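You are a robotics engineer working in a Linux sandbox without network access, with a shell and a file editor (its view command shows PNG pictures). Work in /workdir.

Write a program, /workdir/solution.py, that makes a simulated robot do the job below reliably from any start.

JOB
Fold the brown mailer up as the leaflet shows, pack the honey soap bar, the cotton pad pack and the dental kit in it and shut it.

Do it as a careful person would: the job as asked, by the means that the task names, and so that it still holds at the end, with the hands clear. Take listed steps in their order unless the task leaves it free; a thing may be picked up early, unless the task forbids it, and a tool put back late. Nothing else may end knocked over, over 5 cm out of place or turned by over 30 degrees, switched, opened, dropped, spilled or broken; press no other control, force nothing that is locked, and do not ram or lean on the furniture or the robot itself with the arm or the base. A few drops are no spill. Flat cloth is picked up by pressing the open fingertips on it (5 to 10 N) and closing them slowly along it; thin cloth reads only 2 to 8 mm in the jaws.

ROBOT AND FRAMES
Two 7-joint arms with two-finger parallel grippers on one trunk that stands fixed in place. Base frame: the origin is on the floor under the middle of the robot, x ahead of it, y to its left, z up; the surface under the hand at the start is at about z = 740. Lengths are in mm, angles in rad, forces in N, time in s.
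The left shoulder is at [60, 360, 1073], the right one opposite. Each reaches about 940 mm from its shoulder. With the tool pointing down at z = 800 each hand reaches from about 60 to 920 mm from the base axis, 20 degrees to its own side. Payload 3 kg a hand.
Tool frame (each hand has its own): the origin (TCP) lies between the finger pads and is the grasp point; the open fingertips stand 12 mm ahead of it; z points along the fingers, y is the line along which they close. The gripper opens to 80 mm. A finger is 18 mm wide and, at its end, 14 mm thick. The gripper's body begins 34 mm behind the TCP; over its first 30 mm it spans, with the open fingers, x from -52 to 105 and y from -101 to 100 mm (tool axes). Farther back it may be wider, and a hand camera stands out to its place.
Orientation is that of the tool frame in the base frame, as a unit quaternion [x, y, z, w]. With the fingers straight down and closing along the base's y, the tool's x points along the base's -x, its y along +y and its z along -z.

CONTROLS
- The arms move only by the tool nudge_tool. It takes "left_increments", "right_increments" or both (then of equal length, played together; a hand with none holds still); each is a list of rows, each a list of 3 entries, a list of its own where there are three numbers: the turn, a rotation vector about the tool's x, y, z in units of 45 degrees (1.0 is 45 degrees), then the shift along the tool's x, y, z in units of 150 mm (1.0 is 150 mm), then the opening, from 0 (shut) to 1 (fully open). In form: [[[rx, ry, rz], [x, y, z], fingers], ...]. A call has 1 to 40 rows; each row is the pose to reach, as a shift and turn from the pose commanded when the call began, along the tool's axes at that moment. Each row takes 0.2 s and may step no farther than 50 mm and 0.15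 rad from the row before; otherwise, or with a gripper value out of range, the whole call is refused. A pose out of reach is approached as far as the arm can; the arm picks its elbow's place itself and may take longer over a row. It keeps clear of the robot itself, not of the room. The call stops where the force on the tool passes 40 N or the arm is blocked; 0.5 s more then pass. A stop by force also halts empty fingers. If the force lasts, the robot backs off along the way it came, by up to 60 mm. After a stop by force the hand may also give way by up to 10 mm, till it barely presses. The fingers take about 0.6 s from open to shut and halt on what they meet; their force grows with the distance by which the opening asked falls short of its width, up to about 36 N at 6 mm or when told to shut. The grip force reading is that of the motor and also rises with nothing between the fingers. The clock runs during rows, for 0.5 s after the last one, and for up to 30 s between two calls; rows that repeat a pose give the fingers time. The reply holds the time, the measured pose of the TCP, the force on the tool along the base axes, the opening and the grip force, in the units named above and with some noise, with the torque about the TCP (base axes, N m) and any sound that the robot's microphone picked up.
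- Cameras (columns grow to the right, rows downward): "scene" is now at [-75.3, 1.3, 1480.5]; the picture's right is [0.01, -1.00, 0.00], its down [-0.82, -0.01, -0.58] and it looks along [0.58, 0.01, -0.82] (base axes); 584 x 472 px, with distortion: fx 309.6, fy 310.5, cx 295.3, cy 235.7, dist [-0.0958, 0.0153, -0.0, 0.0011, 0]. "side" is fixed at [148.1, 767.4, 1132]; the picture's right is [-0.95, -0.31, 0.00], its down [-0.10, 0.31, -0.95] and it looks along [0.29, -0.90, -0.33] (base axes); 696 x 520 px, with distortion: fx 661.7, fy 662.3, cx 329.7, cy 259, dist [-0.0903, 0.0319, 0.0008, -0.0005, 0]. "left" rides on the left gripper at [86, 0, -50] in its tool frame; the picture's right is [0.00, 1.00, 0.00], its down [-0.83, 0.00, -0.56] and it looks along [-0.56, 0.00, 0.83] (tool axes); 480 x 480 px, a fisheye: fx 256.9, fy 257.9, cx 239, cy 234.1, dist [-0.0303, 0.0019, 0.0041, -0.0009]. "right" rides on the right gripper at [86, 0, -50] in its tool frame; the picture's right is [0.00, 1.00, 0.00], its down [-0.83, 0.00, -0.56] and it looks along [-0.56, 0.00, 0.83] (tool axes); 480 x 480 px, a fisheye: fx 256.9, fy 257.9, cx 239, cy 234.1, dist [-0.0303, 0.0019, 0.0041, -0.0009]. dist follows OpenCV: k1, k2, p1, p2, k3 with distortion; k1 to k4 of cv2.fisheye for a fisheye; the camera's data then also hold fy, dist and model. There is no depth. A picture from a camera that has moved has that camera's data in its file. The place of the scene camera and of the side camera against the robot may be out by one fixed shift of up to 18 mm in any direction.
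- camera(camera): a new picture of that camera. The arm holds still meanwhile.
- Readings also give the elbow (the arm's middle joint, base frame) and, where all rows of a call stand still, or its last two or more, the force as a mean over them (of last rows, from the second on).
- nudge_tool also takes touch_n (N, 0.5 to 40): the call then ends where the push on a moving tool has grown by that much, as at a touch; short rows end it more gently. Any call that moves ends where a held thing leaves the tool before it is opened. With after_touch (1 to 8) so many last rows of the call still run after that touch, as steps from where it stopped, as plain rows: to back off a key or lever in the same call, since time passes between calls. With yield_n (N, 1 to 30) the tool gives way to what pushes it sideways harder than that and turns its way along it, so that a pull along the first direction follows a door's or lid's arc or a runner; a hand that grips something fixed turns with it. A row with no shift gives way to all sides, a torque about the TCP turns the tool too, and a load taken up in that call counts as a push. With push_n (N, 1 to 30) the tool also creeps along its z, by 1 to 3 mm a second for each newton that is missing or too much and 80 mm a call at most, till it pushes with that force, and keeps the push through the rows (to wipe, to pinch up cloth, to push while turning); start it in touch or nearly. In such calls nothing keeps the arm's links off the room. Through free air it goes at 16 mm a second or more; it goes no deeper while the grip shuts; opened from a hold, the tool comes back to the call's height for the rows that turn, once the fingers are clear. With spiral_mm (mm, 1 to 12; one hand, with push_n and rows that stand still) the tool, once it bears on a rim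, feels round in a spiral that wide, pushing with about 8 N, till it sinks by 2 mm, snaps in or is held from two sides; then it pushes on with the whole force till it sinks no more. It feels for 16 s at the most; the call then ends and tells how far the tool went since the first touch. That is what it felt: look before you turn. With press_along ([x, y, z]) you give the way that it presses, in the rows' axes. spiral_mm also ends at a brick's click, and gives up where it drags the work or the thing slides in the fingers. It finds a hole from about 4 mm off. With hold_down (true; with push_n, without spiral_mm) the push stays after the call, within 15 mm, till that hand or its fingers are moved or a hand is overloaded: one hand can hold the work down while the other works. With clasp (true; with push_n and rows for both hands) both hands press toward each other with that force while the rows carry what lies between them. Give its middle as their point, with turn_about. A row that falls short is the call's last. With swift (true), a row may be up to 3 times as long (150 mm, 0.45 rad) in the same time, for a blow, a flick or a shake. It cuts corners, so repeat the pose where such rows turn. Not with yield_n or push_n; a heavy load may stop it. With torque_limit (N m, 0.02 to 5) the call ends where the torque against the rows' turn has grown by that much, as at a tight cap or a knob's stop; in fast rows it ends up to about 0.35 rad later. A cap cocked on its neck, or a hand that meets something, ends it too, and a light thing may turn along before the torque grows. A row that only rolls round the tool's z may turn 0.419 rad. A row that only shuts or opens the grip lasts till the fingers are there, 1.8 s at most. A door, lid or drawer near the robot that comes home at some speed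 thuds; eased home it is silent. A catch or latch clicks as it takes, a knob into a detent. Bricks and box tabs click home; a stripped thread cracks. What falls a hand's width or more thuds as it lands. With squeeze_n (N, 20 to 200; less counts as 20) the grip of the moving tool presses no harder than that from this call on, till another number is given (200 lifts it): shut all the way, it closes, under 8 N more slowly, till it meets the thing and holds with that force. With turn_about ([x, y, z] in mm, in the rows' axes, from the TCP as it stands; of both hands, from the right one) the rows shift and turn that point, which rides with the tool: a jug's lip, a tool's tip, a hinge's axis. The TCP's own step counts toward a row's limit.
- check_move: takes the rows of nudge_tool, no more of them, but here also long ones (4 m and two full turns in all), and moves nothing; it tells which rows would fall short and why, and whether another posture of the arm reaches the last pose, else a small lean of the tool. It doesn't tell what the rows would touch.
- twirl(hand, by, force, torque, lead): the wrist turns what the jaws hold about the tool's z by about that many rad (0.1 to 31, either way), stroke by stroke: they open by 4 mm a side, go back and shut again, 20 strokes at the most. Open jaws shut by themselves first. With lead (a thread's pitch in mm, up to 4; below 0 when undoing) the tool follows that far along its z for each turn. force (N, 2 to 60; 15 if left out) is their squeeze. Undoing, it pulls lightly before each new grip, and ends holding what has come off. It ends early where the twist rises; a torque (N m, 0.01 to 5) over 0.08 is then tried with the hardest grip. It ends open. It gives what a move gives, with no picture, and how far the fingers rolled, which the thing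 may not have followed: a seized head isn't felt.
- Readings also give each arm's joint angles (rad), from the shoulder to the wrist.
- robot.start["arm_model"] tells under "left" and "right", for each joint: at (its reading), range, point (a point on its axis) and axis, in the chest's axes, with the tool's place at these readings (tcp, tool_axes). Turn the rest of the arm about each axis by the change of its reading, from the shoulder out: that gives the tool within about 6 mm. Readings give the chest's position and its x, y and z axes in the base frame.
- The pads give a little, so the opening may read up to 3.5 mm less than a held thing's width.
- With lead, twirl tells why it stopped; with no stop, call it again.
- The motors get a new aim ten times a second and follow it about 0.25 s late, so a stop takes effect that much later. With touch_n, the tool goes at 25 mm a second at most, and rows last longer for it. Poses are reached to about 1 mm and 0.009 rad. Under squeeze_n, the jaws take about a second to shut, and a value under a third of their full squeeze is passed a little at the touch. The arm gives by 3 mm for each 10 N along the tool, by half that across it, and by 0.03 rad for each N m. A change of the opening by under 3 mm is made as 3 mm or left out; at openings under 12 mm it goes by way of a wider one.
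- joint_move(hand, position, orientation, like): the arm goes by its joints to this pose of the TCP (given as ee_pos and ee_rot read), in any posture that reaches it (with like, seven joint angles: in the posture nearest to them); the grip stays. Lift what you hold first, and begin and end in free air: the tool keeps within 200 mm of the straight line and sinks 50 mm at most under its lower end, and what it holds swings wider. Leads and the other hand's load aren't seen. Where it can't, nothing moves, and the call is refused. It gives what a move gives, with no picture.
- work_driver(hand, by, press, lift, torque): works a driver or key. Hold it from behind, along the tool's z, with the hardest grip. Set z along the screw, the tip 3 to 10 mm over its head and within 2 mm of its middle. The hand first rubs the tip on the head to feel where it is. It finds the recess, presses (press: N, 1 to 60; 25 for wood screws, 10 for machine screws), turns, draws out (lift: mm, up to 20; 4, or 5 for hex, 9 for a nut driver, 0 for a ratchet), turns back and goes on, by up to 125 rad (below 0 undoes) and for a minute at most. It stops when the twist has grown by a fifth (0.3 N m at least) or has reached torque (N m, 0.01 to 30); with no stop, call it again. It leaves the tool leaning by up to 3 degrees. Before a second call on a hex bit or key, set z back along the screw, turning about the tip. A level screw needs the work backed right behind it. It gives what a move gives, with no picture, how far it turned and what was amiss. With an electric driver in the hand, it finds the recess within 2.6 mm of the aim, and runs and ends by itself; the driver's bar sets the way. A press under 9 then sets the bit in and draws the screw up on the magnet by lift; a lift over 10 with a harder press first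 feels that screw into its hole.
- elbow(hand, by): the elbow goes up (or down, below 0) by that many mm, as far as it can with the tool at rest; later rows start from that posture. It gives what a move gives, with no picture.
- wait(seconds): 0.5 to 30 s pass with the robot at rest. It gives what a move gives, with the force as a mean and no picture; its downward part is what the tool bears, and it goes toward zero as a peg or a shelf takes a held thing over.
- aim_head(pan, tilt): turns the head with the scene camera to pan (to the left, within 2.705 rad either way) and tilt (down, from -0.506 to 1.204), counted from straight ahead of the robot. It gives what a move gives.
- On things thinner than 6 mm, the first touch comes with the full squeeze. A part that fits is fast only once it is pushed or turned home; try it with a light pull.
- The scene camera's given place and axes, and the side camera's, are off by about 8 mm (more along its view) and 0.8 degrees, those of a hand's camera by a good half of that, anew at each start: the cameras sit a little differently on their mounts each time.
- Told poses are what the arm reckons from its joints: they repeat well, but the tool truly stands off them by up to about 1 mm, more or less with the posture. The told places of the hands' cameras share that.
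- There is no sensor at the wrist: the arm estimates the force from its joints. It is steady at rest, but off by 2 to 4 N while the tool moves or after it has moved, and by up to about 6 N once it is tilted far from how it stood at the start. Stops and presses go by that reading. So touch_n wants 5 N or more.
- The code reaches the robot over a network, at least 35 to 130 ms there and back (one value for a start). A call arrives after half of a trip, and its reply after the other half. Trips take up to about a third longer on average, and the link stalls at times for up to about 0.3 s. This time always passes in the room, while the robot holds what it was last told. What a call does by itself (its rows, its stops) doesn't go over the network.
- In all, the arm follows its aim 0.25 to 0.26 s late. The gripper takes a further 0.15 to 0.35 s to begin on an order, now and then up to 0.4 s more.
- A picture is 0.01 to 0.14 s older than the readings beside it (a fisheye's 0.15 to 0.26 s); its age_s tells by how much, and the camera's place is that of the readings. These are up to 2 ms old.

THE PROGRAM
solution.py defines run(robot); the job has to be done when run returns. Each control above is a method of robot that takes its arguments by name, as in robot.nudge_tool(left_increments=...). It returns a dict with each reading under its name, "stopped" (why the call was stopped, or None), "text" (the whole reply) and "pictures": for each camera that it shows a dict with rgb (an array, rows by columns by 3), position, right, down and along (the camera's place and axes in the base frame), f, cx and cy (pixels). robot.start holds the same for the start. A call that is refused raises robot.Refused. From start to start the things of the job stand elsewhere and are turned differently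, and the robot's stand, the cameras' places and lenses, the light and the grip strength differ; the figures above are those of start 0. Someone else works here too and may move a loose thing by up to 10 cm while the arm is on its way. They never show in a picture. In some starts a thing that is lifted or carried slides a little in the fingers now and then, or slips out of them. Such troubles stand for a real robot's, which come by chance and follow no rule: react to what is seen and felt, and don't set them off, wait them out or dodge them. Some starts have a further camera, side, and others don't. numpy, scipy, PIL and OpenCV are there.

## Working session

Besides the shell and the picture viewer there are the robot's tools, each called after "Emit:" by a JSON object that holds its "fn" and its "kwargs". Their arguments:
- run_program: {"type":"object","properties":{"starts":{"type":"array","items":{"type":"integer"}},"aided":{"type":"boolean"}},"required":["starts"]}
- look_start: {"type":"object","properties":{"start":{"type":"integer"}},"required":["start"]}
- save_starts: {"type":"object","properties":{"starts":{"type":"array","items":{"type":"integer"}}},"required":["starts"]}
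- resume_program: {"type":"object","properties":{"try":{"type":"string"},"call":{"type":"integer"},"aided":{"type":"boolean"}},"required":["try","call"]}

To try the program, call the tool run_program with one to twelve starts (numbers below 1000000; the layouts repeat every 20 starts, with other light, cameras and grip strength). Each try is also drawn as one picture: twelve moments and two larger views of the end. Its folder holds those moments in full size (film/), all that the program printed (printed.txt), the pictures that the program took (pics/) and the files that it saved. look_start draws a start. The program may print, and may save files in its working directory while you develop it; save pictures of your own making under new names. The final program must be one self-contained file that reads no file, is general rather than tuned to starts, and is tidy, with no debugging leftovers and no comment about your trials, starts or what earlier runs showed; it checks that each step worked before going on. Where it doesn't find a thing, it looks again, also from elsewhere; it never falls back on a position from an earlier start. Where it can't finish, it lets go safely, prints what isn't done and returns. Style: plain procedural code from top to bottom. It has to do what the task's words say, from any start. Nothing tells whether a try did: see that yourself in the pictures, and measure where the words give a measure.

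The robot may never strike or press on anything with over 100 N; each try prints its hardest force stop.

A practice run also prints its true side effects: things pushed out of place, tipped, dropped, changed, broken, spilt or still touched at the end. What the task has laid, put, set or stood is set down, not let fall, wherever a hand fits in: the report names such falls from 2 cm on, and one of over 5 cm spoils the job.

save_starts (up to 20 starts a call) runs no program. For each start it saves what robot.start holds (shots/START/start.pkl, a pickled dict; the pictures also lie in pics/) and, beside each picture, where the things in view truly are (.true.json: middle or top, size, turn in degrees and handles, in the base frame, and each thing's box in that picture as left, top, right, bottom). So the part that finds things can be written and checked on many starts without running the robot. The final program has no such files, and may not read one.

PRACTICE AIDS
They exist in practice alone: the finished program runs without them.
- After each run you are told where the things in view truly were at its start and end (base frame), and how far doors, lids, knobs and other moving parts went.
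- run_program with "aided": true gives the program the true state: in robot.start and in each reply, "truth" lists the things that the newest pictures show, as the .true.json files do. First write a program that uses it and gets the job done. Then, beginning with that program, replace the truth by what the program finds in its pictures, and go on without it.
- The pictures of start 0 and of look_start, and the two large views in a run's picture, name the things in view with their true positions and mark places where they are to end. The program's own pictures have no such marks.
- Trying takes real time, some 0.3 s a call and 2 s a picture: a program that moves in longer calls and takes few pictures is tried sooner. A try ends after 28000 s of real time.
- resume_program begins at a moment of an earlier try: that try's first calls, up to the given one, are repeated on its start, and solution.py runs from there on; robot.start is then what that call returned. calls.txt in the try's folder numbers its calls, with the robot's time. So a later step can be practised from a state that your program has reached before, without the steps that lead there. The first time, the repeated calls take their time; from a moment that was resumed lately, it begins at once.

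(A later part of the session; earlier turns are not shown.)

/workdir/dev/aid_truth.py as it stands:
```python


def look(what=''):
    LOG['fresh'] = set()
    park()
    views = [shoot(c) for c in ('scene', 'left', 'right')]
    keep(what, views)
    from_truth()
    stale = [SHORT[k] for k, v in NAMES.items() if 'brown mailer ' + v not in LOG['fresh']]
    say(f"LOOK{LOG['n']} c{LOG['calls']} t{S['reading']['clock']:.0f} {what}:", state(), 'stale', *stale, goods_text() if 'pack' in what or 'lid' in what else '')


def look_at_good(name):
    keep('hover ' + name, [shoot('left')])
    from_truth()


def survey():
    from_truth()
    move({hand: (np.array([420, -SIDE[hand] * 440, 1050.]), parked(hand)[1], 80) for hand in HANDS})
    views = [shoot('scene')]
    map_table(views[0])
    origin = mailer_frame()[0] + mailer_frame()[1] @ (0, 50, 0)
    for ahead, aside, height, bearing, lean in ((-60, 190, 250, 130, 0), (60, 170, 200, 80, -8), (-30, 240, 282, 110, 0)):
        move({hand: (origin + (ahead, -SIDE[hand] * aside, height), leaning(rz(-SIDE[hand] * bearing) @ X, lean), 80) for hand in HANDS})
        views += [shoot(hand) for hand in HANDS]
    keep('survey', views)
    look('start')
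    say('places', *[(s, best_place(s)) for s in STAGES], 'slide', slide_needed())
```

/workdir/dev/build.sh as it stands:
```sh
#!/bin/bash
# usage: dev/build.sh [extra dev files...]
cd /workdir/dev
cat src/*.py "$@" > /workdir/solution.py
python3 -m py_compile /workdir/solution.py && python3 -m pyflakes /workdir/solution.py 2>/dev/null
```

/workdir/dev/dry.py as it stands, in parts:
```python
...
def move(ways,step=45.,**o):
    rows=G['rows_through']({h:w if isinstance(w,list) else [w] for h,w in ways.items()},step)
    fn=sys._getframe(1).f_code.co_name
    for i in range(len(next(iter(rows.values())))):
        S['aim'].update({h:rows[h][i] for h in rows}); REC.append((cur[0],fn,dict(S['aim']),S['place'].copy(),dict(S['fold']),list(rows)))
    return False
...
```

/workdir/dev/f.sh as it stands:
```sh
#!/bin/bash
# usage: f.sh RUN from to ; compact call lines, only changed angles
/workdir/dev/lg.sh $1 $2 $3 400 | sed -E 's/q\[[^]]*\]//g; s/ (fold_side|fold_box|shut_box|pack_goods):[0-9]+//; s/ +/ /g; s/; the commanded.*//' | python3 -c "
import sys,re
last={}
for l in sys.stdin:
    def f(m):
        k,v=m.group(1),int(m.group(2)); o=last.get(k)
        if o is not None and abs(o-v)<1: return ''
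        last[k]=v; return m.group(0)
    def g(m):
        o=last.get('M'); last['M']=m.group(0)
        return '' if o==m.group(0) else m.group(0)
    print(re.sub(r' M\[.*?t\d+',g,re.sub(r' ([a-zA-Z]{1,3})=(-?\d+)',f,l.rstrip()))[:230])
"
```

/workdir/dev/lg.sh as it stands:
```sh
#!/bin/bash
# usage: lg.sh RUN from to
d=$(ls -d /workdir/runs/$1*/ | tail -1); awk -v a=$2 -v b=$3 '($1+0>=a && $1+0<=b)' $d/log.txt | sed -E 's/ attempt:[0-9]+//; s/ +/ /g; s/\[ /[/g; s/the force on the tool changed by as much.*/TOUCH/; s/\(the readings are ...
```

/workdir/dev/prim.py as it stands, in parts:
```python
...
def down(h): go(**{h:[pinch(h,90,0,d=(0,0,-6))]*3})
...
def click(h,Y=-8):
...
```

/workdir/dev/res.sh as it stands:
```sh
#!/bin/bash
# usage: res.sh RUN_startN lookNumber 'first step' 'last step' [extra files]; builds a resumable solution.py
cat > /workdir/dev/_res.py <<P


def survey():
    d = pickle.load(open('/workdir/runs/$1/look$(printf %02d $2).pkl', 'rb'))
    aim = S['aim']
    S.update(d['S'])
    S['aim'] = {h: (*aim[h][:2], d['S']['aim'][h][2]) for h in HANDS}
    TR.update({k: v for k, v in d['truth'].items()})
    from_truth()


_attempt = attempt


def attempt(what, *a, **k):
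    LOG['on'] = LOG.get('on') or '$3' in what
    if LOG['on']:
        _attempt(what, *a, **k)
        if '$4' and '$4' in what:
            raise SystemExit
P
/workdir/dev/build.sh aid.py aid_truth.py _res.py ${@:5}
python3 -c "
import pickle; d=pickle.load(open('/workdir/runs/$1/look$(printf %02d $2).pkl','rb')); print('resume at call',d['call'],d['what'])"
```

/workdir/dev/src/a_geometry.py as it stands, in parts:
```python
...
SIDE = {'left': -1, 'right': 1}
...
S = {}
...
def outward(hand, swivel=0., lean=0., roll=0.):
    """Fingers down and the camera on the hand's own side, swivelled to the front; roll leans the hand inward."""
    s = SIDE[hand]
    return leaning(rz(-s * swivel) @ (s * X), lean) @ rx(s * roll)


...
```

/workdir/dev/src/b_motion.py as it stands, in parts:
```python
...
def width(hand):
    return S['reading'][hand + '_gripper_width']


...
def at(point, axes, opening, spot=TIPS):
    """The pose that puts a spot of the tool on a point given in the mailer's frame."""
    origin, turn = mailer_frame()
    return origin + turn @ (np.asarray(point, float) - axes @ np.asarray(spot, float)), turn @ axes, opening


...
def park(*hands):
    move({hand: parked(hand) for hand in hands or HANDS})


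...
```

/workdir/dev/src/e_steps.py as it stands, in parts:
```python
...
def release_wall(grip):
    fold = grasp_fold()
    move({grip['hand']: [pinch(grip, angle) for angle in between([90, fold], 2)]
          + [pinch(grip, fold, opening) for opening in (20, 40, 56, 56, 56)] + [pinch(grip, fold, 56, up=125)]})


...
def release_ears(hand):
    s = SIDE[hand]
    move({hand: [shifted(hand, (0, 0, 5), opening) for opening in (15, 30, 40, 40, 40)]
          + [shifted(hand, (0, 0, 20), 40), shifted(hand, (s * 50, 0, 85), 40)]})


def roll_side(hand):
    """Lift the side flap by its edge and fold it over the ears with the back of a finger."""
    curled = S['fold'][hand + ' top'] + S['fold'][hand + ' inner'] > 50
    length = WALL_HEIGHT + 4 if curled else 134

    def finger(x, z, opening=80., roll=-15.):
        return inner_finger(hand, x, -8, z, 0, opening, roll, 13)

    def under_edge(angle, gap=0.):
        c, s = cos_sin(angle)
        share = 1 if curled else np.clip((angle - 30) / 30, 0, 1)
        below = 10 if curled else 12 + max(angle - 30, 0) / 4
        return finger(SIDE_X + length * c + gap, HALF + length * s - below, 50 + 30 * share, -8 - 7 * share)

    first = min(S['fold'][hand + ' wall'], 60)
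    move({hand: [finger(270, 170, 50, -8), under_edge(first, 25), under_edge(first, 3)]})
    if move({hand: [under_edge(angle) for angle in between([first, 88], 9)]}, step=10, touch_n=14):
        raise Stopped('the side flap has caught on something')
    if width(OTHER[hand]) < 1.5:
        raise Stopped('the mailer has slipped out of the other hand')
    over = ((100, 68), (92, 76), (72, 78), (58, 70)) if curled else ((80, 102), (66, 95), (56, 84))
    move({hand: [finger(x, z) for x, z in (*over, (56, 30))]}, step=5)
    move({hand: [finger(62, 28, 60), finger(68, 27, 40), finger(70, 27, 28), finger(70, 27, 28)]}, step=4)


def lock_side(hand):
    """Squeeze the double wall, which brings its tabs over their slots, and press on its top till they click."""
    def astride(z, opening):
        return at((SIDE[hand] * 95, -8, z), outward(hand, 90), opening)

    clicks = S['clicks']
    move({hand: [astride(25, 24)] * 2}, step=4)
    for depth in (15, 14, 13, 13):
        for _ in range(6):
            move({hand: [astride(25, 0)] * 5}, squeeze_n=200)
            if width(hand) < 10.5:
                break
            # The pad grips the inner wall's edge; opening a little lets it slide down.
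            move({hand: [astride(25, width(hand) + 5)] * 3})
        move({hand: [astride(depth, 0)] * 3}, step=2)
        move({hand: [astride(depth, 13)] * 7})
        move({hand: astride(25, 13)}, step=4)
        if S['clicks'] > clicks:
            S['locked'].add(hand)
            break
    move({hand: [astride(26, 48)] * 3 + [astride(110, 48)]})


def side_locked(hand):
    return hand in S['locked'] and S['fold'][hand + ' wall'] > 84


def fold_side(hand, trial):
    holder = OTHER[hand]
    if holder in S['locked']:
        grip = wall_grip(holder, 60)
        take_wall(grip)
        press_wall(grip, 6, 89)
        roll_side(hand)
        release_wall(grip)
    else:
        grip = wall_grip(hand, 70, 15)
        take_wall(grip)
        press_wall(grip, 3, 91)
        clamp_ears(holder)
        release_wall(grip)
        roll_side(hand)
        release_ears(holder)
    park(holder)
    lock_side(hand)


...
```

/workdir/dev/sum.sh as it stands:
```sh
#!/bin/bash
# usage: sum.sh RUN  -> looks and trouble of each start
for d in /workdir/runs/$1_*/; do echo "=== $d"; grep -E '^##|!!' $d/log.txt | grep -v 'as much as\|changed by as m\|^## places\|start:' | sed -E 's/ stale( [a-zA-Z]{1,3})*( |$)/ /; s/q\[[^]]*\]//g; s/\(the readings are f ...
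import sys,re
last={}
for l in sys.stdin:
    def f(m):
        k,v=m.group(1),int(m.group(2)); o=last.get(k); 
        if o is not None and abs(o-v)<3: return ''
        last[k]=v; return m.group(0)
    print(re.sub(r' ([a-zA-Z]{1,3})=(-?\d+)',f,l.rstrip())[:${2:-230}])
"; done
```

Emit:
{"fn": "resume_program", "kwargs": {"try": "066_start12", "call": 134, "aided": true}}

```text
start 12: the program ran to its end; ended at 508 s after 67 calls; force stops 0; side effects: none; picture: runs/069_start12/film.png
truly, at the start (base frame, mm): brown mailer middle [475.0, -120.0, 741.0], turned 143.0 degrees; honey soap bar middle [503.0, 227.0, 753.0], turned 82.0 degrees; brown mailer inside top [473.0, -123.0, 743.0], turned 143.0 degrees; cotton pad pack middle [424.0, 254.0, 752.0], turned 75.0 degrees; dental kit middle [354.0, 277.0, 752.0], turned 69.0 degrees; brown mailer front wall middle [530.0, -48.0, 741.0], turned to 0.0 degrees (shut 90.0, open 0.0); brown mailer left outer wall middle [580.0, -199.0, 741.0], turned to -0.0 degrees (shut 90.0, open 0.0); brown mailer left front ear middle [625.0, -122.0, 741.0], turned to -0.0 degrees (shut 90.0, open 0.0); brown mailer left wall top middle [608.0, -221.0, 741.0], turned to 0.0 degrees (shut 90.0, open 0.0); brown mailer back wall middle [421.0, -191.0, 741.0], turned to -0.0 degrees (shut 90.0, open 0.0); brown mailer left back ear middle [518.0, -263.0, 741.0], turned to 0.0 degrees (shut 90.0, open 0.0); brown mailer left inner wall middle [636.0, -242.0, 741.0], turned to 0.0 degrees (shut 90.0, open 0.0); welcome goods tray middle [432.0, 251.0, 744.0], turned 72.0 degrees; brown mailer right front ear middle [433.0, 24.0, 741.0], turned to -0.0 degrees (shut 90.0, open 0.0); brown mailer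 right outer wall middle [371.0, -40.0, 741.0], turned to -0.0 degrees (shut 90.0, open 0.0); brown mailer right back ear middle [326.0, -117.0, 741.0], turned to 0.0 degrees (shut 90.0, open 0.0)
truly, at the end (base frame, mm): brown mailer middle [500.0, -169.0, 741.0], turned -85.0 degrees; honey soap bar middle [503.0, 227.0, 753.0], turned 82.0 degrees; brown mailer inside top [504.0, -168.0, 743.0], turned -85.0 degrees; cotton pad pack middle [424.0, 254.0, 752.0], turned 75.0 degrees; dental kit middle [354.0, 277.0, 752.0], turned 69.0 degrees; brown mailer left lid wing middle [551.0, -53.0, 863.0], turned to -1.1 degrees (shut 90.0, open 0.0); brown mailer right lid wing middle [571.0, -274.0, 863.0], turned to -0.6 degrees (shut 90.0, open 0.0); brown mailer left wall top middle [492.0, -74.0, 807.0], turned to 81.5 degrees (shut 90.0, open 0.0); brown mailer right wall top middle [509.0, -264.0, 807.0], turned to 81.4 degrees (shut 90.0, open 0.0); brown mailer tuck flap middle [563.0, -163.0, 947.0], turned to 0.0 degrees (shut 90.0, open 0.0); brown mailer left outer wall middle [491.0, -71.0, 774.0], turned to 89.6 degrees (shut 90.0, open 0.0); brown mailer right front ear middle [477.0, -266.0, 773.0], turned to 89.5 degrees (shut 90.0, open 0.0); brown mailer right outer wall middle [509.0, -267.0, 774.0], turned to 89.6 degrees (shut 90.0, open 0.0); brown mailer left inner wall middle [492.0, -78.0, 776.0], turned to 97.8 degrees (shut 90.0, open 0.0); brown mailer left front ear middle [459.0, -77.0, 773.0], turned to 89.5 degrees (shut 90.0, open 0.0); brown mailer right inner wall middle [509.0, -260.0, 776.0], turned to 97.9 degrees (shut 90.0, open 0.0)
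truly, parts that move: brown mailer front wall turns from 90 (shut) to 0 (open) degrees: 0 at the start, 0 to 90.8 on the way, 89 at the end; brown mailer left outer wall turns from 90 (shut) to 0 (open) degrees: -0 at the start, -0 to 90.3 on the way, 89.6 at the end; brown mailer left front ear turns from 90 (shut) to 0 (open) degrees: -0 at the start, -0 to 93.7 on the way, 89.5 at the end; brown mailer left wall top turns from 90 (shut) to 0 (open) degrees: 0 at the start, 0 to 97.9 on the way, 81.5 at the end; brown mailer back wall turns from 90 (shut) to 0 (open) degrees: -0 at the start, -0 to 92.4 on the way, 89 at the end; brown mailer left back ear turns from 90 (shut) to 0 (open) degrees: 0 at the start, 0 to 94.9 on the way, 89.5 at the end; brown mailer left inner wall turns from 90 (shut) to 0 (open) degrees: 0 at the start, 0 to 105.5 on the way, 97.8 at the end; brown mailer right front ear turns from 90 (shut) to 0 (open) degrees: -0 at the start, -0 to 90.9 on the way, 89.5 at the end
```

```bash
cd /workdir; dev/f.sh 069_start12 7 90 | grep -v "^## LOOK\|park:\|crease_side\|take_wall"
```

```text
7 t377 clamp_ears:757 |l [-98 2 8] F[0 2 6] w40 |r [66 -56 36] F[1 -1 6] w3 F=91 B=92 lfe=94 lbe=95 rfe=91 rbe=94 ro=30 M[494, -171, 741] y-86 t0
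8 t379 clamp_ears:758 |l [-97 2 8] F[2 1 6] w3 |r [66 -56 36] F[1 -1 6] w3 lfe=87 lbe=87
9 t382 release_wall:514 |l [-97 2 9] F[0 0 8] w3 |r [66 -81 113] F[0 1 -1] w56 F=86 B=91 lfe=89 lbe=89 M[495, -170, 742] y-85 t0
10 t387 roll_side:784 |l [-97 2 9] F[-1 0 9] w3 |r [254 -8 52] F[2 1 -2] w50 M[495, -170, 741] y-85 t0
11 t392 roll_side:785 |l [-98 2 9] F[-2 1 9] w3 |r [153 -8 96] F[2 0 -1] w78 lfe=91 lbe=91 ro=82 rt=6 ri=6 M[494, -167, 742] y-86 t0
12 t398 roll_side:790 |l [-98 2 9] F[-2 1 10] w3 |r [106 -8 18] F[-1 0 0] w79 rfe=90 rbe=90 ro=89 rt=98 ri=56 M[494, -167, 741] y-86 t0
13 t399 roll_side:791 |l [-96 1 9] F[1 0 8] w3 |r [94 -7 22] F[-1 2 0] w28 lfe=86 lbe=86 rt=96 ri=65 M[494, -174, 741] y-85 t0
14 t402 release_ears:765 |l [-149 1 90] F[-1 1 0] w40 |r [95 -8 22] F[1 -1 5] w28 lfe=85 lbe=75 rfe=89 rbe=89 ri=63 M[494, -177, 741] y-85 t0
16 t407 lock_side:800 |r [94 -7 25] F[1 0 -1] w24 F=85 B=85 rfe=90 rbe=90 rt=95 ri=66 M[495, -176, 742] y-86 t0
17 t408 lock_side:803 |r [93 -7 26] F[1 1 -1] w9 F=82 B=82 ro=90 rt=70 ri=110 M[495, -169, 742] y-86 t0
18 t410 lock_side:808 |r [93 -7 26] F[4 -6 29] w9 F=83 B=83 rt=71 ri=109 M[495, -169, 741] y-86 t0
19 t413 lock_side:809 |r [93 -7 26] F[0 0 -1] w13 ri=108
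20 t414 lock_side:810 |r [94 -7 26] F[0 0 -1] w13 rt=72 ri=107
21 t416 lock_side:803 |r [94 -7 26] F[1 -1 0] w9 rt=73 M[495, -169, 742] y-86 t0
22 t418 lock_side:808 |r [94 -7 26] F[4 -7 32] w9 rt=74 ri=106
23 t421 lock_side:809 |r [94 -7 25] F[2 0 -1] w13 ri=105 M[495, -170, 741] y-86 t0
24 t422 lock_side:810 |r [94 -8 25] F[2 0 -1] w13 rt=76 ri=103 M[495, -169, 741] y-86 t0
25 t424 lock_side:803 |r [94 -8 25] F[2 0 -1] w9 rt=77 ri=104 M[495, -169, 742] y-86 t0
26 t426 lock_side:808 |r [94 -8 25] F[6 -7 31] w9 rt=78 ri=102 M[495, -169, 741] y-86 t0
27 t429 lock_side:809 |r [94 -8 25] F[2 0 -1] w13 ri=101
28 t430 lock_side:810 |r [94 -8 25] F[1 0 -1] w13 F=87 B=87 rt=81 ri=98 !! heard: click, click
29 t432 lock_side:814 |r [94 -8 111] F[1 0 0] w48
50 t470 press_wall:509 |r [54 -57 37] F[1 -1 16] w3 M[499, -168, 742] y-85 t1
51 t474 roll_side:784 |l [-254 -7 53] F[1 0 1] w50 |r [54 -57 37] F[2 -1 16] w3
52 t479 roll_side:785 |l [-154 -7 95] F[-4 1 3] w80 |r [54 -57 37] F[2 -2 17] w3 F=89 lfe=89 lo=85 lt=6 li=6 M[499, -168, 742] y-85 t0
53 t485 roll_side:790 |l [-107 -7 18] F[0 1 5] w80 |r [54 -57 37] F[2 -1 16] w3 lbe=89 lo=89 lt=98 li=52 M[499, -168, 741] y-85 t0
54 t486 roll_side:791 |l [-95 -8 22] F[2 -3 7] w29 |r [52 -57 37] F[-5 0 14] w3 lfe=90 lt=96 li=66 M[498, -165, 741] y-85 t0
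55 t490 release_wall:514 |l [-96 -7 22] F[0 -2 6] w28 |r [55 -58 116] F[1 0 -2] w56 M[499, -164, 741] y-85 t0
57 t494 lock_side:800 |l [-96 -6 25] F[0 2 2] w24 lbe=89 M[500, -161, 742] y-85 t0
58 t496 lock_side:803 |l [-95 -6 25] F[1 -1 2] w9 lbe=90 lo=90 lt=75 li=105 M[500, -169, 742] y-85 t0
59 t497 lock_side:808 |l [-95 -6 25] F[-7 -5 25] w9 li=106 M[500, -169, 741] y-85 t0
60 t500 lock_side:809 |l [-95 -6 25] F[-1 -1 1] w13 lt=78 li=102
61 t501 lock_side:810 |l [-95 -6 25] F[0 0 0] w13 B=89 lt=82 li=98 !! heard: click, click
62 t503 lock_side:814 |l [-95 -7 110] F[-1 0 0] w48
```

```bash
cd /workdir
python3 - <<'E'
p='dev/src/e_steps.py'; s=open(p).read()
s=s.replace('''    for depth in (15, 14, 13, 13):''','''    for depth in (15, 14, 14, 13, 13):''')
s=s.replace('''        move({hand: [astride(depth, 13)] * 7})
        move({hand: astride(25, 13)}, step=4)
''','''        move({hand: [astride(23, 13)] * 5}, step=4)
        move({hand: [astride(depth - 1, 13)] * 6}, step=2)
        move({hand: astride(25, 13)}, step=4)
''')
open(p,'w').write(s)
E
dev/res.sh 066_start12 8 'lock the right' 'raise the lid'
```

```text
resume at call 134 crease the right side
```

Emit:
{"fn": "resume_program", "kwargs": {"try": "066_start12", "call": 134, "aided": true}}

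```text
start 12: the program ran to its end; ended at 774 s after 175 calls; force stops 0; side effects: dental kit was let fall 2 cm into its place; picture: runs/070_start12/film.png
truly, at the start (base frame, mm): brown mailer middle [475.0, -120.0, 741.0], turned 143.0 degrees; honey soap bar middle [503.0, 227.0, 753.0], turned 82.0 degrees; brown mailer inside top [473.0, -123.0, 743.0], turned 143.0 degrees; cotton pad pack middle [424.0, 254.0, 752.0], turned 75.0 degrees; dental kit middle [354.0, 277.0, 752.0], turned 69.0 degrees; brown mailer front wall middle [530.0, -48.0, 741.0], turned to 0.0 degrees (shut 90.0, open 0.0); brown mailer left outer wall middle [580.0, -199.0, 741.0], turned to -0.0 degrees (shut 90.0, open 0.0); brown mailer left front ear middle [625.0, -122.0, 741.0], turned to -0.0 degrees (shut 90.0, open 0.0); brown mailer left wall top middle [608.0, -221.0, 741.0], turned to 0.0 degrees (shut 90.0, open 0.0); brown mailer back wall middle [421.0, -191.0, 741.0], turned to -0.0 degrees (shut 90.0, open 0.0); brown mailer left back ear middle [518.0, -263.0, 741.0], turned to 0.0 degrees (shut 90.0, open 0.0); brown mailer left inner wall middle [636.0, -242.0, 741.0], turned to 0.0 degrees (shut 90.0, open 0.0); welcome goods tray middle [432.0, 251.0, 744.0], turned 72.0 degrees; brown mailer right front ear middle [433.0, 24.0, 741.0], turned to -0.0 degrees (shut 90.0, open 0.0); brown mailer right outer wall middle [371.0, -40.0, 741.0], turned to -0.0 degrees (shut 90.0, open 0.0); brown mailer right back ear middle [326.0, -117.0, 741.0], turned to 0.0 degrees (shut 90.0, open 0.0)
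truly, at the end (base frame, mm): brown mailer middle [437.0, -126.0, 741.0], turned -86.0 degrees; honey soap bar middle [467.0, -86.0, 752.0], turned 95.0 degrees; brown mailer inside top [441.0, -126.0, 743.0], turned -86.0 degrees; cotton pad pack middle [469.0, -163.0, 751.0], turned 94.0 degrees; dental kit middle [426.0, -123.0, 751.0], turned 95.0 degrees; brown mailer left lid wing middle [457.0, -38.0, 860.0], turned to 92.2 degrees (shut 90.0, open 0.0); brown mailer right lid wing middle [470.0, -210.0, 860.0], turned to 92.3 degrees (shut 90.0, open 0.0); brown mailer left wall top middle [430.0, -31.0, 807.0], turned to 88.6 degrees (shut 90.0, open 0.0); brown mailer tuck flap middle [453.0, -125.0, 925.0], turned to 68.8 degrees (shut 90.0, open 0.0); brown mailer right wall top middle [444.0, -221.0, 807.0], turned to 79.7 degrees (shut 90.0, open 0.0); brown mailer left outer wall middle [430.0, -28.0, 774.0], turned to 89.6 degrees (shut 90.0, open 0.0); brown mailer left inner wall middle [430.0, -35.0, 775.0], turned to 90.8 degrees (shut 90.0, open 0.0); brown mailer left front ear middle [399.0, -34.0, 772.0], turned to 89.5 degrees (shut 90.0, open 0.0); brown mailer right outer wall middle [444.0, -224.0, 774.0], turned to 89.7 degrees (shut 90.0, open 0.0); brown mailer right front ear middle [412.0, -223.0, 772.0], turned to 89.5 degrees (shut 90.0, open 0.0); brown mailer left back ear middle [461.0, -29.0, 772.0], turned to 89.5 degrees (shut 90.0, open 0.0)
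truly, parts that move: brown mailer front wall turns from 90 (shut) to 0 (open) degrees: 0 at the start, 0 to 90.8 on the way, 90.7 at the end; brown mailer left outer wall turns from 90 (shut) to 0 (open) degrees: -0 at the start, -0 to 90.4 on the way, 89.6 at the end; brown mailer left front ear turns from 90 (shut) to 0 (open) degrees: -0 at the start, -0 to 93.7 on the way, 89.5 at the end; brown mailer left wall top turns from 90 (shut) to 0 (open) degrees: 0 at the start, 0 to 97.9 on the way, 88.6 at the end; brown mailer back wall turns from 90 (shut) to 0 (open) degrees: -0 at the start, -0 to 92.4 on the way, 90.8 at the end; brown mailer left back ear turns from 90 (shut) to 0 (open) degrees: 0 at the start, 0 to 93.8 on the way, 89.5 at the end; brown mailer left inner wall turns from 90 (shut) to 0 (open) degrees: 0 at the start, 0 to 106.8 on the way, 90.8 at the end; brown mailer right front ear turns from 90 (shut) to 0 (open) degrees: -0 at the start, -0 to 90.9 on the way, 89.5 at the end
```

```bash
cd /workdir; dev/f.sh 070_start12 7 90 | grep "lock_side"; dev/sum.sh 070 200
```

```text
16 t407 lock_side:800 |r [94 -8 26] F[1 0 -1] w24 rt=96 ri=65 M[496, -176, 743] y-86 t1
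17 t409 lock_side:803 |r [94 -8 26] F[1 0 0] w9 F=82 B=83 rfe=90 rbe=90 ro=90 rt=66 ri=114 M[496, -169, 742] y-86 t0
18 t411 lock_side:808 |r [94 -8 26] F[5 -6 29] w9 rt=67 ri=113
19 t412 lock_side:809 |r [94 -8 24] F[1 1 0] w13 B=82 lbe=76 rt=69 ri=106 M[496, -171, 742] y-86 t0
20 t415 lock_side:810 |r [94 -7 24] F[4 -5 26] w14 F=83 B=83 rt=70 ri=104 M[496, -171, 741] y-86 t0
21 t416 lock_side:811 |r [93 -7 25] F[0 1 -1] w13 M[496, -171, 742] y-86 t0
22 t418 lock_side:803 |r [93 -8 25] F[0 1 -1] w9 F=82 rt=67 ri=113 M[496, -169, 742] y-86 t0
23 t420 lock_side:808 |r [94 -7 24] F[4 -6 29] w9 M[496, -169, 741] y-86 t0
24 t423 lock_side:809 |r [94 -7 24] F[1 0 0] w13 B=82 rt=69 ri=106 M[497, -171, 741] y-86 t0
25 t425 lock_side:810 |r [94 -7 24] F[4 -3 29] w14 F=83 B=83 rt=70 ri=104
26 t427 lock_side:811 |r [93 -7 26] F[1 0 0] w14 F=82 B=82 rt=69 ri=106 M[497, -170, 742] y-86 t0
27 t429 lock_side:803 |r [93 -7 26] F[1 1 0] w9 rt=68 ri=112 M[497, -169, 742] y-86 t0
28 t431 lock_side:808 |r [93 -7 26] F[6 -6 33] w9 rt=69 ri=111 M[497, -169, 741] y-86 t0
29 t433 lock_side:809 |r [93 -7 24] F[1 -1 2] w14 ri=106 M[497, -170, 741] y-86 t0
30 t436 lock_side:810 |r [93 -7 23] F[3 -1 27] w13 F=83 B=83 rt=80 ri=100 !! heard: click, click
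31 t437 lock_side:811 |r [94 -7 25] F[2 0 0] w13 F=87 B=87
32 t439 lock_side:815 |r [94 -8 111] F[-1 1 0] w48
60 t501 lock_side:800 |l [-96 -6 24] F[0 0 0] w24 lfe=89 lbe=90 lt=90 li=72 M[501, -160, 741] y-86 t0 !! stopped in row 3 (left hand): the held thing left the tool
61 t502 lock_side:800 |l [-95 -8 25] F[0 0 0] w25 lt=89 M[499, -161, 741] y-86 t0
62 t505 lock_side:803 |l [-94 -8 26] F[-1 1 3] w9 F=88 lfe=90 lo=90 lt=74 li=106 M[499, -169, 741] y-86 t0
63 t507 lock_side:808 |l [-94 -8 26] F[-7 -3 25] w9 lt=73 li=107
64 t509 lock_side:809 |l [-95 -8 23] F[-1 3 2] w13 F=89 B=89 lt=83 li=97 !! heard: click, click
65 t511 lock_side:810 |l [-94 -7 22] F[-2 1 17] w13 lt=89 li=91
66 t513 lock_side:811 |l [-95 -8 25] F[-1 0 0] w13
67 t515 lock_side:815 |l [-95 -8 110] F[0 0 0] w48
=== /workdir/runs/070_start12/
30 t436 lock_side:810 fold_side:839 |r [93 -7 23] F[3 -1 27] w13 F=83 B=83 lfe=83 lbe=76 rfe=90 rbe=90 ro=90 rt=80 ri=100 M[497, -170] y-86 t0 !! heard: click, click
L1 c37 t443 lock the right side: F=87 B=87 M[497, -170] y-86 t0
L2 c49 t470 crease the left side: F=90 lfe=87 lbe=86 lo=31 M[499, -168] y-86 t0
60 t501 lock_side:800 fold_side:839 |l [-96 -6 24] F[0 0 0] w24 lbe=90 lo=89 lt=90 li=72 M[501, -160] y-86 t0 !! stopped in row 3 (left hand): the held thing left the tool; the commanded pose is now t
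64 t509 lock_side:809 fold_side:839 |l [-95 -8 23] F[-1 3 2] w13 lfe=90 lt=83 li=97 M[499, -169] y-86 t0 !! heard: click, click
L3 c72 t519 lock the left side: lt=89 li=91 M[499, -169] y-86 t0
L4 c89 t559 bend the lid back: B=90 L=-42 T=52 M[440, -130] y-86 t0 soap[-352 88 13]y-12t0 pad[-384 11 12]y-19t0 kit[-412 -57 12]y-25t0
L6 c105 t591 pack the honey soap bar: M[440, -130] y-86 t0 soap[-34 32 12]y0t0 pad[-384 11 12]y-19t0 kit[-412 -57 12]y-25t0
L8 c120 t620 pack the cotton pad pack: M[440, -129] y-86 t0 soap[-37 32 12]y1t0 pad[38 31 11]y-1t0 kit[-411 -57 12]y-25t0
L10 c135 t647 pack the dental kit: M[440, -129] y-86 t0 soap[-37 32 12]y1t0 pad[38 31 11]y-1t0 kit[-4 -13 11]y1t0
L11 c149 t688 fold the right wing: T=41 rg=92 M[438, -129] y-86 t0
L12 c162 t726 fold the left wing: lg=92 M[439, -129] y-86 t0
L13 c175 t774 raise the lid: L=5 T=69 M[437, -126] y-86 t0 soap[-38 33 12]y1t0 pad[39 29 11]y0t0 kit[-4 -11 11]y1t0
```

```bash
cd /workdir
python3 - <<'E'
p='dev/src/e_steps.py'; s=open(p).read()
a=s.index('def lock_side'); b=s.index('def side_locked')
s=s[:a]+'''def lock_side(hand):
    """Squeeze the double wall while the palm presses on its top, till the tabs click into their slots."""
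    def astride(z, opening):
        return at((SIDE[hand] * 95, -8, z), outward(hand, 90), opening)

    clicks = S['clicks']
    move({hand: [astride(25, 24)] * 2}, step=4)
    for _ in range(6):
        move({hand: [astride(25, 0)] * 5}, squeeze_n=200)
        if width(hand) < 12:
            break
        # The pad grips the inner wall's edge; opening a little lets it slide down.
        move({hand: [astride(25, width(hand) + 5)] * 3})
    for depth in (17, 15, 18, 16, 14):
        move({hand: [astride(25, 14)] * 3}, step=4)
        move({hand: [astride(depth, 14)] * 3}, step=2)
        if S['clicks'] > clicks:
            S['locked'].add(hand)
            break
        move({hand: [astride(depth, 0)] * 6}, squeeze_n=200)
    move({hand: [astride(26, 48)] * 3 + [astride(110, 48)]})


'''+s[b:]
open(p,'w').write(s)
E
dev/res.sh 066_start12 8 'lock the right' 'lock the left'
```

```text
resume at call 134 crease the right side
```

Emit:
{"fn": "resume_program", "kwargs": {"try": "066_start12", "call": 134, "aided": true}}

```text
start 12: the program ran to its end; ended at 567 s after 94 calls; force stops 3, the hardest at 45 N; side effects: none; picture: runs/071_start12/film.png
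truly, at the start (base frame, mm): brown mailer middle [475.0, -120.0, 741.0], turned 143.0 degrees; honey soap bar middle [503.0, 227.0, 753.0], turned 82.0 degrees; brown mailer inside top [473.0, -123.0, 743.0], turned 143.0 degrees; cotton pad pack middle [424.0, 254.0, 752.0], turned 75.0 degrees; dental kit middle [354.0, 277.0, 752.0], turned 69.0 degrees; brown mailer front wall middle [530.0, -48.0, 741.0], turned to 0.0 degrees (shut 90.0, open 0.0); brown mailer left outer wall middle [580.0, -199.0, 741.0], turned to -0.0 degrees (shut 90.0, open 0.0); brown mailer left front ear middle [625.0, -122.0, 741.0], turned to -0.0 degrees (shut 90.0, open 0.0); brown mailer left wall top middle [608.0, -221.0, 741.0], turned to 0.0 degrees (shut 90.0, open 0.0); brown mailer back wall middle [421.0, -191.0, 741.0], turned to -0.0 degrees (shut 90.0, open 0.0); brown mailer left back ear middle [518.0, -263.0, 741.0], turned to 0.0 degrees (shut 90.0, open 0.0); brown mailer left inner wall middle [636.0, -242.0, 741.0], turned to 0.0 degrees (shut 90.0, open 0.0); welcome goods tray middle [432.0, 251.0, 744.0], turned 72.0 degrees; brown mailer right front ear middle [433.0, 24.0, 741.0], turned to -0.0 degrees (shut 90.0, open 0.0); brown mailer right outer wall middle [371.0, -40.0, 741.0], turned to -0.0 degrees (shut 90.0, open 0.0); brown mailer right back ear middle [326.0, -117.0, 741.0], turned to 0.0 degrees (shut 90.0, open 0.0)
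truly, at the end (base frame, mm): brown mailer middle [485.0, -103.0, 741.0], turned -89.0 degrees; honey soap bar middle [503.0, 227.0, 753.0], turned 82.0 degrees; brown mailer inside top [489.0, -103.0, 743.0], turned -89.0 degrees; cotton pad pack middle [424.0, 254.0, 752.0], turned 75.0 degrees; dental kit middle [354.0, 277.0, 752.0], turned 69.0 degrees; brown mailer tuck flap middle [592.0, -101.0, 941.0], turned to 0.0 degrees (shut 90.0, open 0.0); brown mailer left lid wing middle [570.0, 9.0, 859.0], turned to -1.1 degrees (shut 90.0, open 0.0); brown mailer lid middle [571.0, -102.0, 859.0], turned to -1.0 degrees (shut 90.0, open 0.0); brown mailer left front ear middle [438.0, -11.0, 780.0], turned to 93.7 degrees (shut 90.0, open 0.0); brown mailer right lid wing middle [574.0, -213.0, 859.0], turned to -1.5 degrees (shut 90.0, open 0.0); brown mailer left back ear middle [524.0, -9.0, 778.0], turned to 93.4 degrees (shut 90.0, open 0.0); brown mailer right wall top middle [488.0, -241.0, 796.0], turned to 49.1 degrees (shut 90.0, open 0.0); brown mailer right inner wall middle [487.0, -210.0, 812.0], turned to 56.7 degrees (shut 90.0, open 0.0); brown mailer left wall top middle [483.0, 64.0, 742.0], turned to 0.1 degrees (shut 90.0, open 0.0); brown mailer left inner wall middle [482.0, 99.0, 742.0], turned to 0.0 degrees (shut 90.0, open 0.0); brown mailer left outer wall middle [483.0, 28.0, 742.0], turned to 0.3 degrees (shut 90.0, open 0.0)
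truly, parts that move: brown mailer front wall turns from 90 (shut) to 0 (open) degrees: 0 at the start, 0 to 91.1 on the way, 67.5 at the end; brown mailer left outer wall turns from 90 (shut) to 0 (open) degrees: -0 at the start, -0 to 0.8 on the way, 0.3 at the end; brown mailer left front ear turns from 90 (shut) to 0 (open) degrees: -0 at the start, -0 to 104.4 on the way, 93.7 at the end; brown mailer left wall top turns from 90 (shut) to 0 (open) degrees: 0 at the start, 0 to 0.2 on the way, 0.1 at the end; brown mailer back wall turns from 90 (shut) to 0 (open) degrees: -0 at the start, -0 to 92.4 on the way, 76.9 at the end; brown mailer left back ear turns from 90 (shut) to 0 (open) degrees: 0 at the start, 0 to 116.6 on the way, 93.4 at the end; brown mailer left inner wall turns from 90 (shut) to 0 (open) degrees: 0 at the start, 0 to 0.1 on the way, 0 at the end; brown mailer right front ear turns from 90 (shut) to 0 (open) degrees: -0 at the start, -0 to 99.2 on the way, 82.6 at the end
```

```bash
cd /workdir; dev/f.sh 071_start12 7 90 | grep "lock_side"
```

```text
16 t406 lock_side:800 |r [93 -8 26] F[1 0 0] w24 F=85 B=85 ri=65 M[495, -176, 742] y-86 t1
17 t408 lock_side:802 |r [93 -8 25] F[1 0 4] w9 F=82 B=82 rfe=90 rbe=90 ro=90 rt=70 ri=110 M[495, -169, 742] y-86 t0
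18 t410 lock_side:808 |r [93 -8 25] F[1 1 0] w12 B=83 ri=106 M[495, -170, 742] y-86 t0
19 t412 lock_side:809 |r [93 -7 24] F[5 -4 17] w13 F=83 M[495, -170, 741] y-86 t0
20 t414 lock_side:813 |r [94 -7 24] F[5 -1 18] w10 F=82 B=82 ri=109 M[495, -170, 742] y-86 t0
21 t415 lock_side:808 |r [94 -7 26] F[0 0 -1] w14 M[495, -170, 741] y-86 t0
22 t417 lock_side:809 |r [93 -7 24] F[4 -3 21] w14
23 t418 lock_side:813 |r [94 -7 24] F[2 -1 -1] w9 rt=68 ri=112 M[495, -169, 742] y-86 t0 !! stopped in row 1 (right hand): the force on the tool passed its limit at 40 N
```

```bash
cd /workdir
python3 - <<'E'
p='dev/src/e_steps.py'; s=open(p).read()
s=s.replace("s * 98","s * 100")
a=s.index('def lock_side'); b=s.index('def side_locked')
s=s[:a]+'''def lock_side(hand):
    """Squeeze the double wall till its tabs drop into their slots, and press on its top till they click.

    The hand stands forward of the middle, where it passes the hand that may still hold the ears opposite.
    """
    def astride(z, opening, roll=0.):
        return at((SIDE[hand] * 95, -28, z), outward(hand, 90, 8, roll), opening)

    clicks = S['clicks']
    move({hand: [astride(28, 28, -15), astride(28, 24)]}, step=4)
    for depth in (19, 18, 18, 17, 17, 16, 16):
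        for _ in range(6):
            move({hand: [astride(28, 0)] * 5}, squeeze_n=200)
            if width(hand) < 12:
                break
            # The pad grips the inner wall's edge; opening a little lets it slide down.
            move({hand: [astride(28, width(hand) + 5)] * 3})
        move({hand: [astride(28, 13)] * 4})
        move({hand: [astride(depth, 13)] * 4}, step=2)
        move({hand: astride(28, 13)}, step=4)
        if S['clicks'] > clicks:
            S['locked'].add(hand)
            break
    move({hand: [astride(29, 48)] * 3 + [astride(45, 48, -10), astride(110, 48, -10)]})


'''+s[b:]
s=s.replace('''        roll_side(hand)
        release_wall(grip)
''','''        roll_side(hand)
        release_wall(grip)
        park(holder)
        lock_side(hand)
''').replace('''        release_ears(holder)
    park(holder)
    lock_side(hand)
''','''        lock_side(hand)
        release_ears(holder)
''')
open(p,'w').write(s)
E
grep -n "def fold_side" -A24 dev/src/e_steps.py; dev/res.sh 066_start12 8 'lock the right' 'lock the left'
```

```text
348:def fold_side(hand, trial):
349-    holder = OTHER[hand]
350-    if holder in S['locked']:
351-        grip = wall_grip(holder, 60)
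352-        take_wall(grip)
353-        press_wall(grip, 6, 89)
354-        roll_side(hand)
355-        release_wall(grip)
356-        park(holder)
357-        lock_side(hand)
358-    else:
359-        grip = wall_grip(hand, 70, 15)
360-        take_wall(grip)
361-        press_wall(grip, 3, 91)
362-        clamp_ears(holder)
363-        release_wall(grip)
364-        roll_side(hand)
365-        lock_side(hand)
366-        release_ears(holder)
367-
368-
369-# ---------------------------------------------------------------- lid, wings and tuck flap
370-
371-def tuck_pinch(hand, across, lid, tilt, opening, up=33., lean=0.):
372-    """A pinch on the tuck flap, which then points `tilt` forward from the vertical."""
resume at call 134 crease the right side
```

Emit:
{"fn": "resume_program", "kwargs": {"try": "066_start12", "call": 134, "aided": true}}

```text
start 12: the program ran to its end; ended at 519 s after 74 calls; force stops 0; side effects: none; picture: runs/072_start12/film.png
truly, at the start (base frame, mm): brown mailer middle [475.0, -120.0, 741.0], turned 143.0 degrees; honey soap bar middle [503.0, 227.0, 753.0], turned 82.0 degrees; brown mailer inside top [473.0, -123.0, 743.0], turned 143.0 degrees; cotton pad pack middle [424.0, 254.0, 752.0], turned 75.0 degrees; dental kit middle [354.0, 277.0, 752.0], turned 69.0 degrees; brown mailer front wall middle [530.0, -48.0, 741.0], turned to 0.0 degrees (shut 90.0, open 0.0); brown mailer left outer wall middle [580.0, -199.0, 741.0], turned to -0.0 degrees (shut 90.0, open 0.0); brown mailer left front ear middle [625.0, -122.0, 741.0], turned to -0.0 degrees (shut 90.0, open 0.0); brown mailer left wall top middle [608.0, -221.0, 741.0], turned to 0.0 degrees (shut 90.0, open 0.0); brown mailer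 back wall middle [421.0, -191.0, 741.0], turned to -0.0 degrees (shut 90.0, open 0.0); brown mailer left back ear middle [518.0, -263.0, 741.0], turned to 0.0 degrees (shut 90.0, open 0.0); brown mailer left inner wall middle [636.0, -242.0, 741.0], turned to 0.0 degrees (shut 90.0, open 0.0); welcome goods tray middle [432.0, 251.0, 744.0], turned 72.0 degrees; brown mailer right front ear middle [433.0, 24.0, 741.0], turned to -0.0 degrees (shut 90.0, open 0.0); brown mailer right outer wall middle [371.0, -40.0, 741.0], turned to -0.0 degrees (shut 90.0, open 0.0); brown mailer right back ear middle [326.0, -117.0, 741.0], turned to 0.0 degrees (shut 90.0, open 0.0)
truly, at the end (base frame, mm): brown mailer middle [476.0, -170.0, 741.0], turned -85.0 degrees; honey soap bar middle [503.0, 227.0, 753.0], turned 82.0 degrees; brown mailer inside top [480.0, -169.0, 743.0], turned -85.0 degrees; cotton pad pack middle [424.0, 254.0, 752.0], turned 75.0 degrees; dental kit middle [354.0, 277.0, 752.0], turned 69.0 degrees; brown mailer left lid wing middle [526.0, -54.0, 863.0], turned to -1.1 degrees (shut 90.0, open 0.0); brown mailer right lid wing middle [545.0, -275.0, 863.0], turned to -0.6 degrees (shut 90.0, open 0.0); brown mailer tuck flap middle [537.0, -164.0, 947.0], turned to 0.0 degrees (shut 90.0, open 0.0); brown mailer right wall top middle [484.0, -265.0, 807.0], turned to 88.5 degrees (shut 90.0, open 0.0); brown mailer left wall top middle [468.0, -75.0, 807.0], turned to 86.6 degrees (shut 90.0, open 0.0); brown mailer right outer wall middle [485.0, -268.0, 774.0], turned to 89.6 degrees (shut 90.0, open 0.0); brown mailer left outer wall middle [467.0, -72.0, 774.0], turned to 89.6 degrees (shut 90.0, open 0.0); brown mailer right front ear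 middle [452.0, -267.0, 773.0], turned to 89.5 degrees (shut 90.0, open 0.0); brown mailer right inner wall middle [484.0, -261.0, 775.0], turned to 90.8 degrees (shut 90.0, open 0.0); brown mailer left inner wall middle [468.0, -79.0, 775.0], turned to 92.8 degrees (shut 90.0, open 0.0); brown mailer left back ear middle [500.0, -72.0, 773.0], turned to 89.8 degrees (shut 90.0, open 0.0)
truly, parts that move: brown mailer front wall turns from 90 (shut) to 0 (open) degrees: 0 at the start, 0 to 90.8 on the way, 89.2 at the end; brown mailer left outer wall turns from 90 (shut) to 0 (open) degrees: -0 at the start, -0 to 90.4 on the way, 89.6 at the end; brown mailer left front ear turns from 90 (shut) to 0 (open) degrees: -0 at the start, -0 to 93.7 on the way, 89.8 at the end; brown mailer left wall top turns from 90 (shut) to 0 (open) degrees: 0 at the start, 0 to 98.1 on the way, 86.6 at the end; brown mailer back wall turns from 90 (shut) to 0 (open) degrees: -0 at the start, -0 to 92.3 on the way, 89.2 at the end; brown mailer left back ear turns from 90 (shut) to 0 (open) degrees: 0 at the start, 0 to 94.5 on the way, 89.8 at the end; brown mailer left inner wall turns from 90 (shut) to 0 (open) degrees: 0 at the start, 0 to 102.1 on the way, 92.8 at the end; brown mailer right front ear turns from 90 (shut) to 0 (open) degrees: -0 at the start, -0 to 90.9 on the way, 89.5 at the end
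```

```bash
cd /workdir; dev/f.sh 072_start12 7 90 | grep "lock_side\|ears\|roll_side"
```

```text
7 t377 clamp_ears:757 |l [-100 2 8] F[0 1 7] w40 |r [66 -56 36] F[1 -1 6] w3 F=91 B=92 lfe=94 lbe=94 rfe=91 rbe=94 ro=30 M[494, -171, 741] y-86 t0
8 t379 clamp_ears:758 |l [-99 2 8] F[2 1 6] w3 |r [66 -56 36] F[1 -1 6] w3 lfe=85 lbe=85
10 t387 roll_side:784 |l [-99 2 9] F[1 -2 10] w3 |r [254 -8 52] F[1 1 -2] w50 M[496, -168, 742] y-85 t0
11 t392 roll_side:785 |l [-100 3 8] F[-1 -1 9] w3 |r [154 -8 95] F[2 -1 -1] w80 lfe=91 lbe=91 ro=82 rt=7 ri=6 M[496, -165, 742] y-85 t0
12 t398 roll_side:790 |l [-100 3 8] F[-1 -1 9] w3 |r [105 -8 17] F[-1 0 0] w80 rfe=90 rbe=90 ro=89 rt=98 ri=56 M[496, -165, 741] y-85 t0
13 t399 roll_side:791 |l [-98 2 9] F[3 -1 7] w3 |r [92 -8 22] F[-4 0 1] w29 lfe=86 lbe=86 rt=97 ri=64 M[496, -171, 741] y-85 t0
14 t402 lock_side:803 |l [-98 1 8] F[3 -1 8] w3 |r [93 -27 30] F[-3 0 2] w25 lfe=85 lbe=85 M[494, -172, 741] y-86 t0
15 t404 lock_side:806 |l [-98 1 8] F[2 -1 8] w3 |r [94 -27 30] F[1 1 5] w17 lfe=83 lbe=83 ro=90 rt=81 ri=86 M[494, -174, 741] y-85 t0
16 t406 lock_side:810 |l [-99 2 9] F[1 -1 8] w3 |r [93 -27 30] F[0 1 0] w22 F=86 lfe=86 lbe=86 ro=89 rt=74 ri=92 M[495, -171, 742] y-86 t0
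17 t408 lock_side:806 |l [-99 2 9] F[2 -2 9] w3 |r [95 -27 31] F[2 0 0] w9 lfe=87 lbe=87 ro=90 rt=69 ri=111 M[495, -170, 741] y-85 t0
18 t409 lock_side:811 |l [-99 2 9] F[1 -1 10] w3 |r [93 -27 31] F[-2 1 0] w14 ro=89 rt=73 ri=100
19 t410 lock_side:812 |l [-99 2 9] F[1 -1 1] w3 |r [93 -27 29] F[1 1 -1] w13 lfe=89 lbe=89 ro=90 rt=70 ri=107 M[495, -168, 742] y-85 t0 !! stopped in row 2 (right hand): the held thing left the tool
20 t413 lock_side:812 |l [-99 2 9] F[3 -2 0] w3 |r [94 -28 26] F[1 -2 21] w13 lfe=88 lbe=88 M[495, -169, 741] y-85 t0
21 t414 lock_side:813 |l [-98 2 9] F[3 -1 0] w3 |r [94 -28 27] F[-2 1 -2] w14 M[495, -169, 742] y-85 t0
22 t416 lock_side:806 |l [-98 2 9] F[3 0 1] w3 |r [94 -28 27] F[-3 0 -2] w9 rt=68 ri=112 M[495, -170, 742] y-85 t0
23 t417 lock_side:811 |l [-98 2 9] F[3 0 0] w3 |r [95 -28 27] F[-2 1 -2] w14 rt=70 ri=108
24 t419 lock_side:812 |l [-99 2 9] F[2 0 0] w3 |r [94 -28 26] F[3 -2 24] w13 ri=107 M[495, -169, 742] y-85 t0
25 t420 lock_side:813 |l [-99 2 9] F[2 0 1] w3 |r [95 -28 27] F[-1 1 -2] w13 ri=108 M[496, -169, 742] y-85 t0
26 t422 lock_side:806 |l [-99 2 9] F[2 1 1] w3 |r [94 -28 27] F[0 0 -1] w9 rt=69 ri=111
27 t424 lock_side:811 |l [-98 2 9] F[2 -1 1] w3 |r [94 -28 28] F[-2 1 -1] w14 lfe=86 lbe=86 rt=71 ri=104 M[496, -171, 742] y-85 t0
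28 t426 lock_side:812 |l [-99 2 9] F[2 0 2] w3 |r [94 -28 26] F[1 -1 24] w13 M[496, -170, 741] y-85 t0
29 t428 lock_side:813 |l [-98 2 9] F[1 1 0] w3 |r [94 -28 27] F[-1 1 -1] w13 lbe=87 rt=70 ri=105 M[496, -171, 742] y-85 t0 !! stopped in row 3 (right hand): the held thing left the tool
30 t429 lock_side:813 |l [-98 2 9] F[2 1 0] w3 |r [95 -27 28] F[-3 1 -2] w13 lfe=87 M[496, -171, 743] y-85 t0
31 t431 lock_side:806 |l [-98 3 9] F[1 3 -1] w3 |r [95 -28 27] F[-1 -1 -1] w9 lfe=88 lbe=88 rt=77 ri=103 M[496, -170, 742] y-85 t0
32 t432 lock_side:811 |l [-98 2 9] F[0 0 -2] w3 |r [95 -28 28] F[0 0 -1] w13 ri=102 M[496, -169, 742] y-85 t0
33 t435 lock_side:812 |l [-98 2 9] F[1 0 -3] w3 |r [94 -28 24] F[-1 -2 20] w13 lbe=89 rt=90 ri=91 !! heard: click, click
34 t436 lock_side:813 |l [-98 2 9] F[1 0 -1] w3 |r [96 -28 28] F[-1 -2 -3] w13 rt=89
35 t438 lock_side:817 |l [-98 2 9] F[-1 0 0] w3 |r [95 -28 110] F[1 0 -2] w48 lfe=89
36 t442 release_ears:765 |l [-148 2 94] F[-1 0 1] w40 |r [95 -28 110] F[1 0 -1] w48 M[496, -169, 741] y-85 t0
58 t485 roll_side:784 |l [-255 -9 52] F[-2 0 0] w50 |r [56 -58 36] F[2 -1 16] w3 M[496, -168, 742] y-85 t0
59 t490 roll_side:785 |l [-154 -8 96] F[-2 1 0] w80 |r [56 -58 36] F[2 -2 16] w3 F=89 lo=84 lt=6 li=6 M[496, -169, 741] y-85 t0
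60 t495 roll_side:790 |l [-107 -8 17] F[0 0 3] w80 |r [56 -58 36] F[3 -2 15] w3 lfe=90 lbe=90 lo=89 lt=98 li=53
61 t497 roll_side:791 |l [-94 -10 22] F[2 -4 4] w28 |r [53 -58 36] F[-4 -1 15] w3 lt=95 li=67 rt=88 M[495, -165, 741] y-84 t0
64 t505 lock_side:803 |l [-95 -28 29] F[-1 0 1] w24 lt=98 li=62 M[475, -163, 742] y-85 t0
65 t507 lock_side:806 |l [-95 -28 29] F[0 2 6] w9 lo=90 lt=78 li=102 M[476, -170, 742] y-85 t0
66 t509 lock_side:811 |l [-95 -28 28] F[1 0 1] w13 lt=79 li=100 M[476, -170, 741] y-85 t0
67 t511 lock_side:812 |l [-94 -28 25] F[0 0 13] w13 lt=86 li=93 !! heard: click, click
68 t512 lock_side:813 |l [-95 -28 28] F[0 1 2] w13 lt=87
69 t515 lock_side:817 |l [-95 -29 110] F[0 0 0] w48
```

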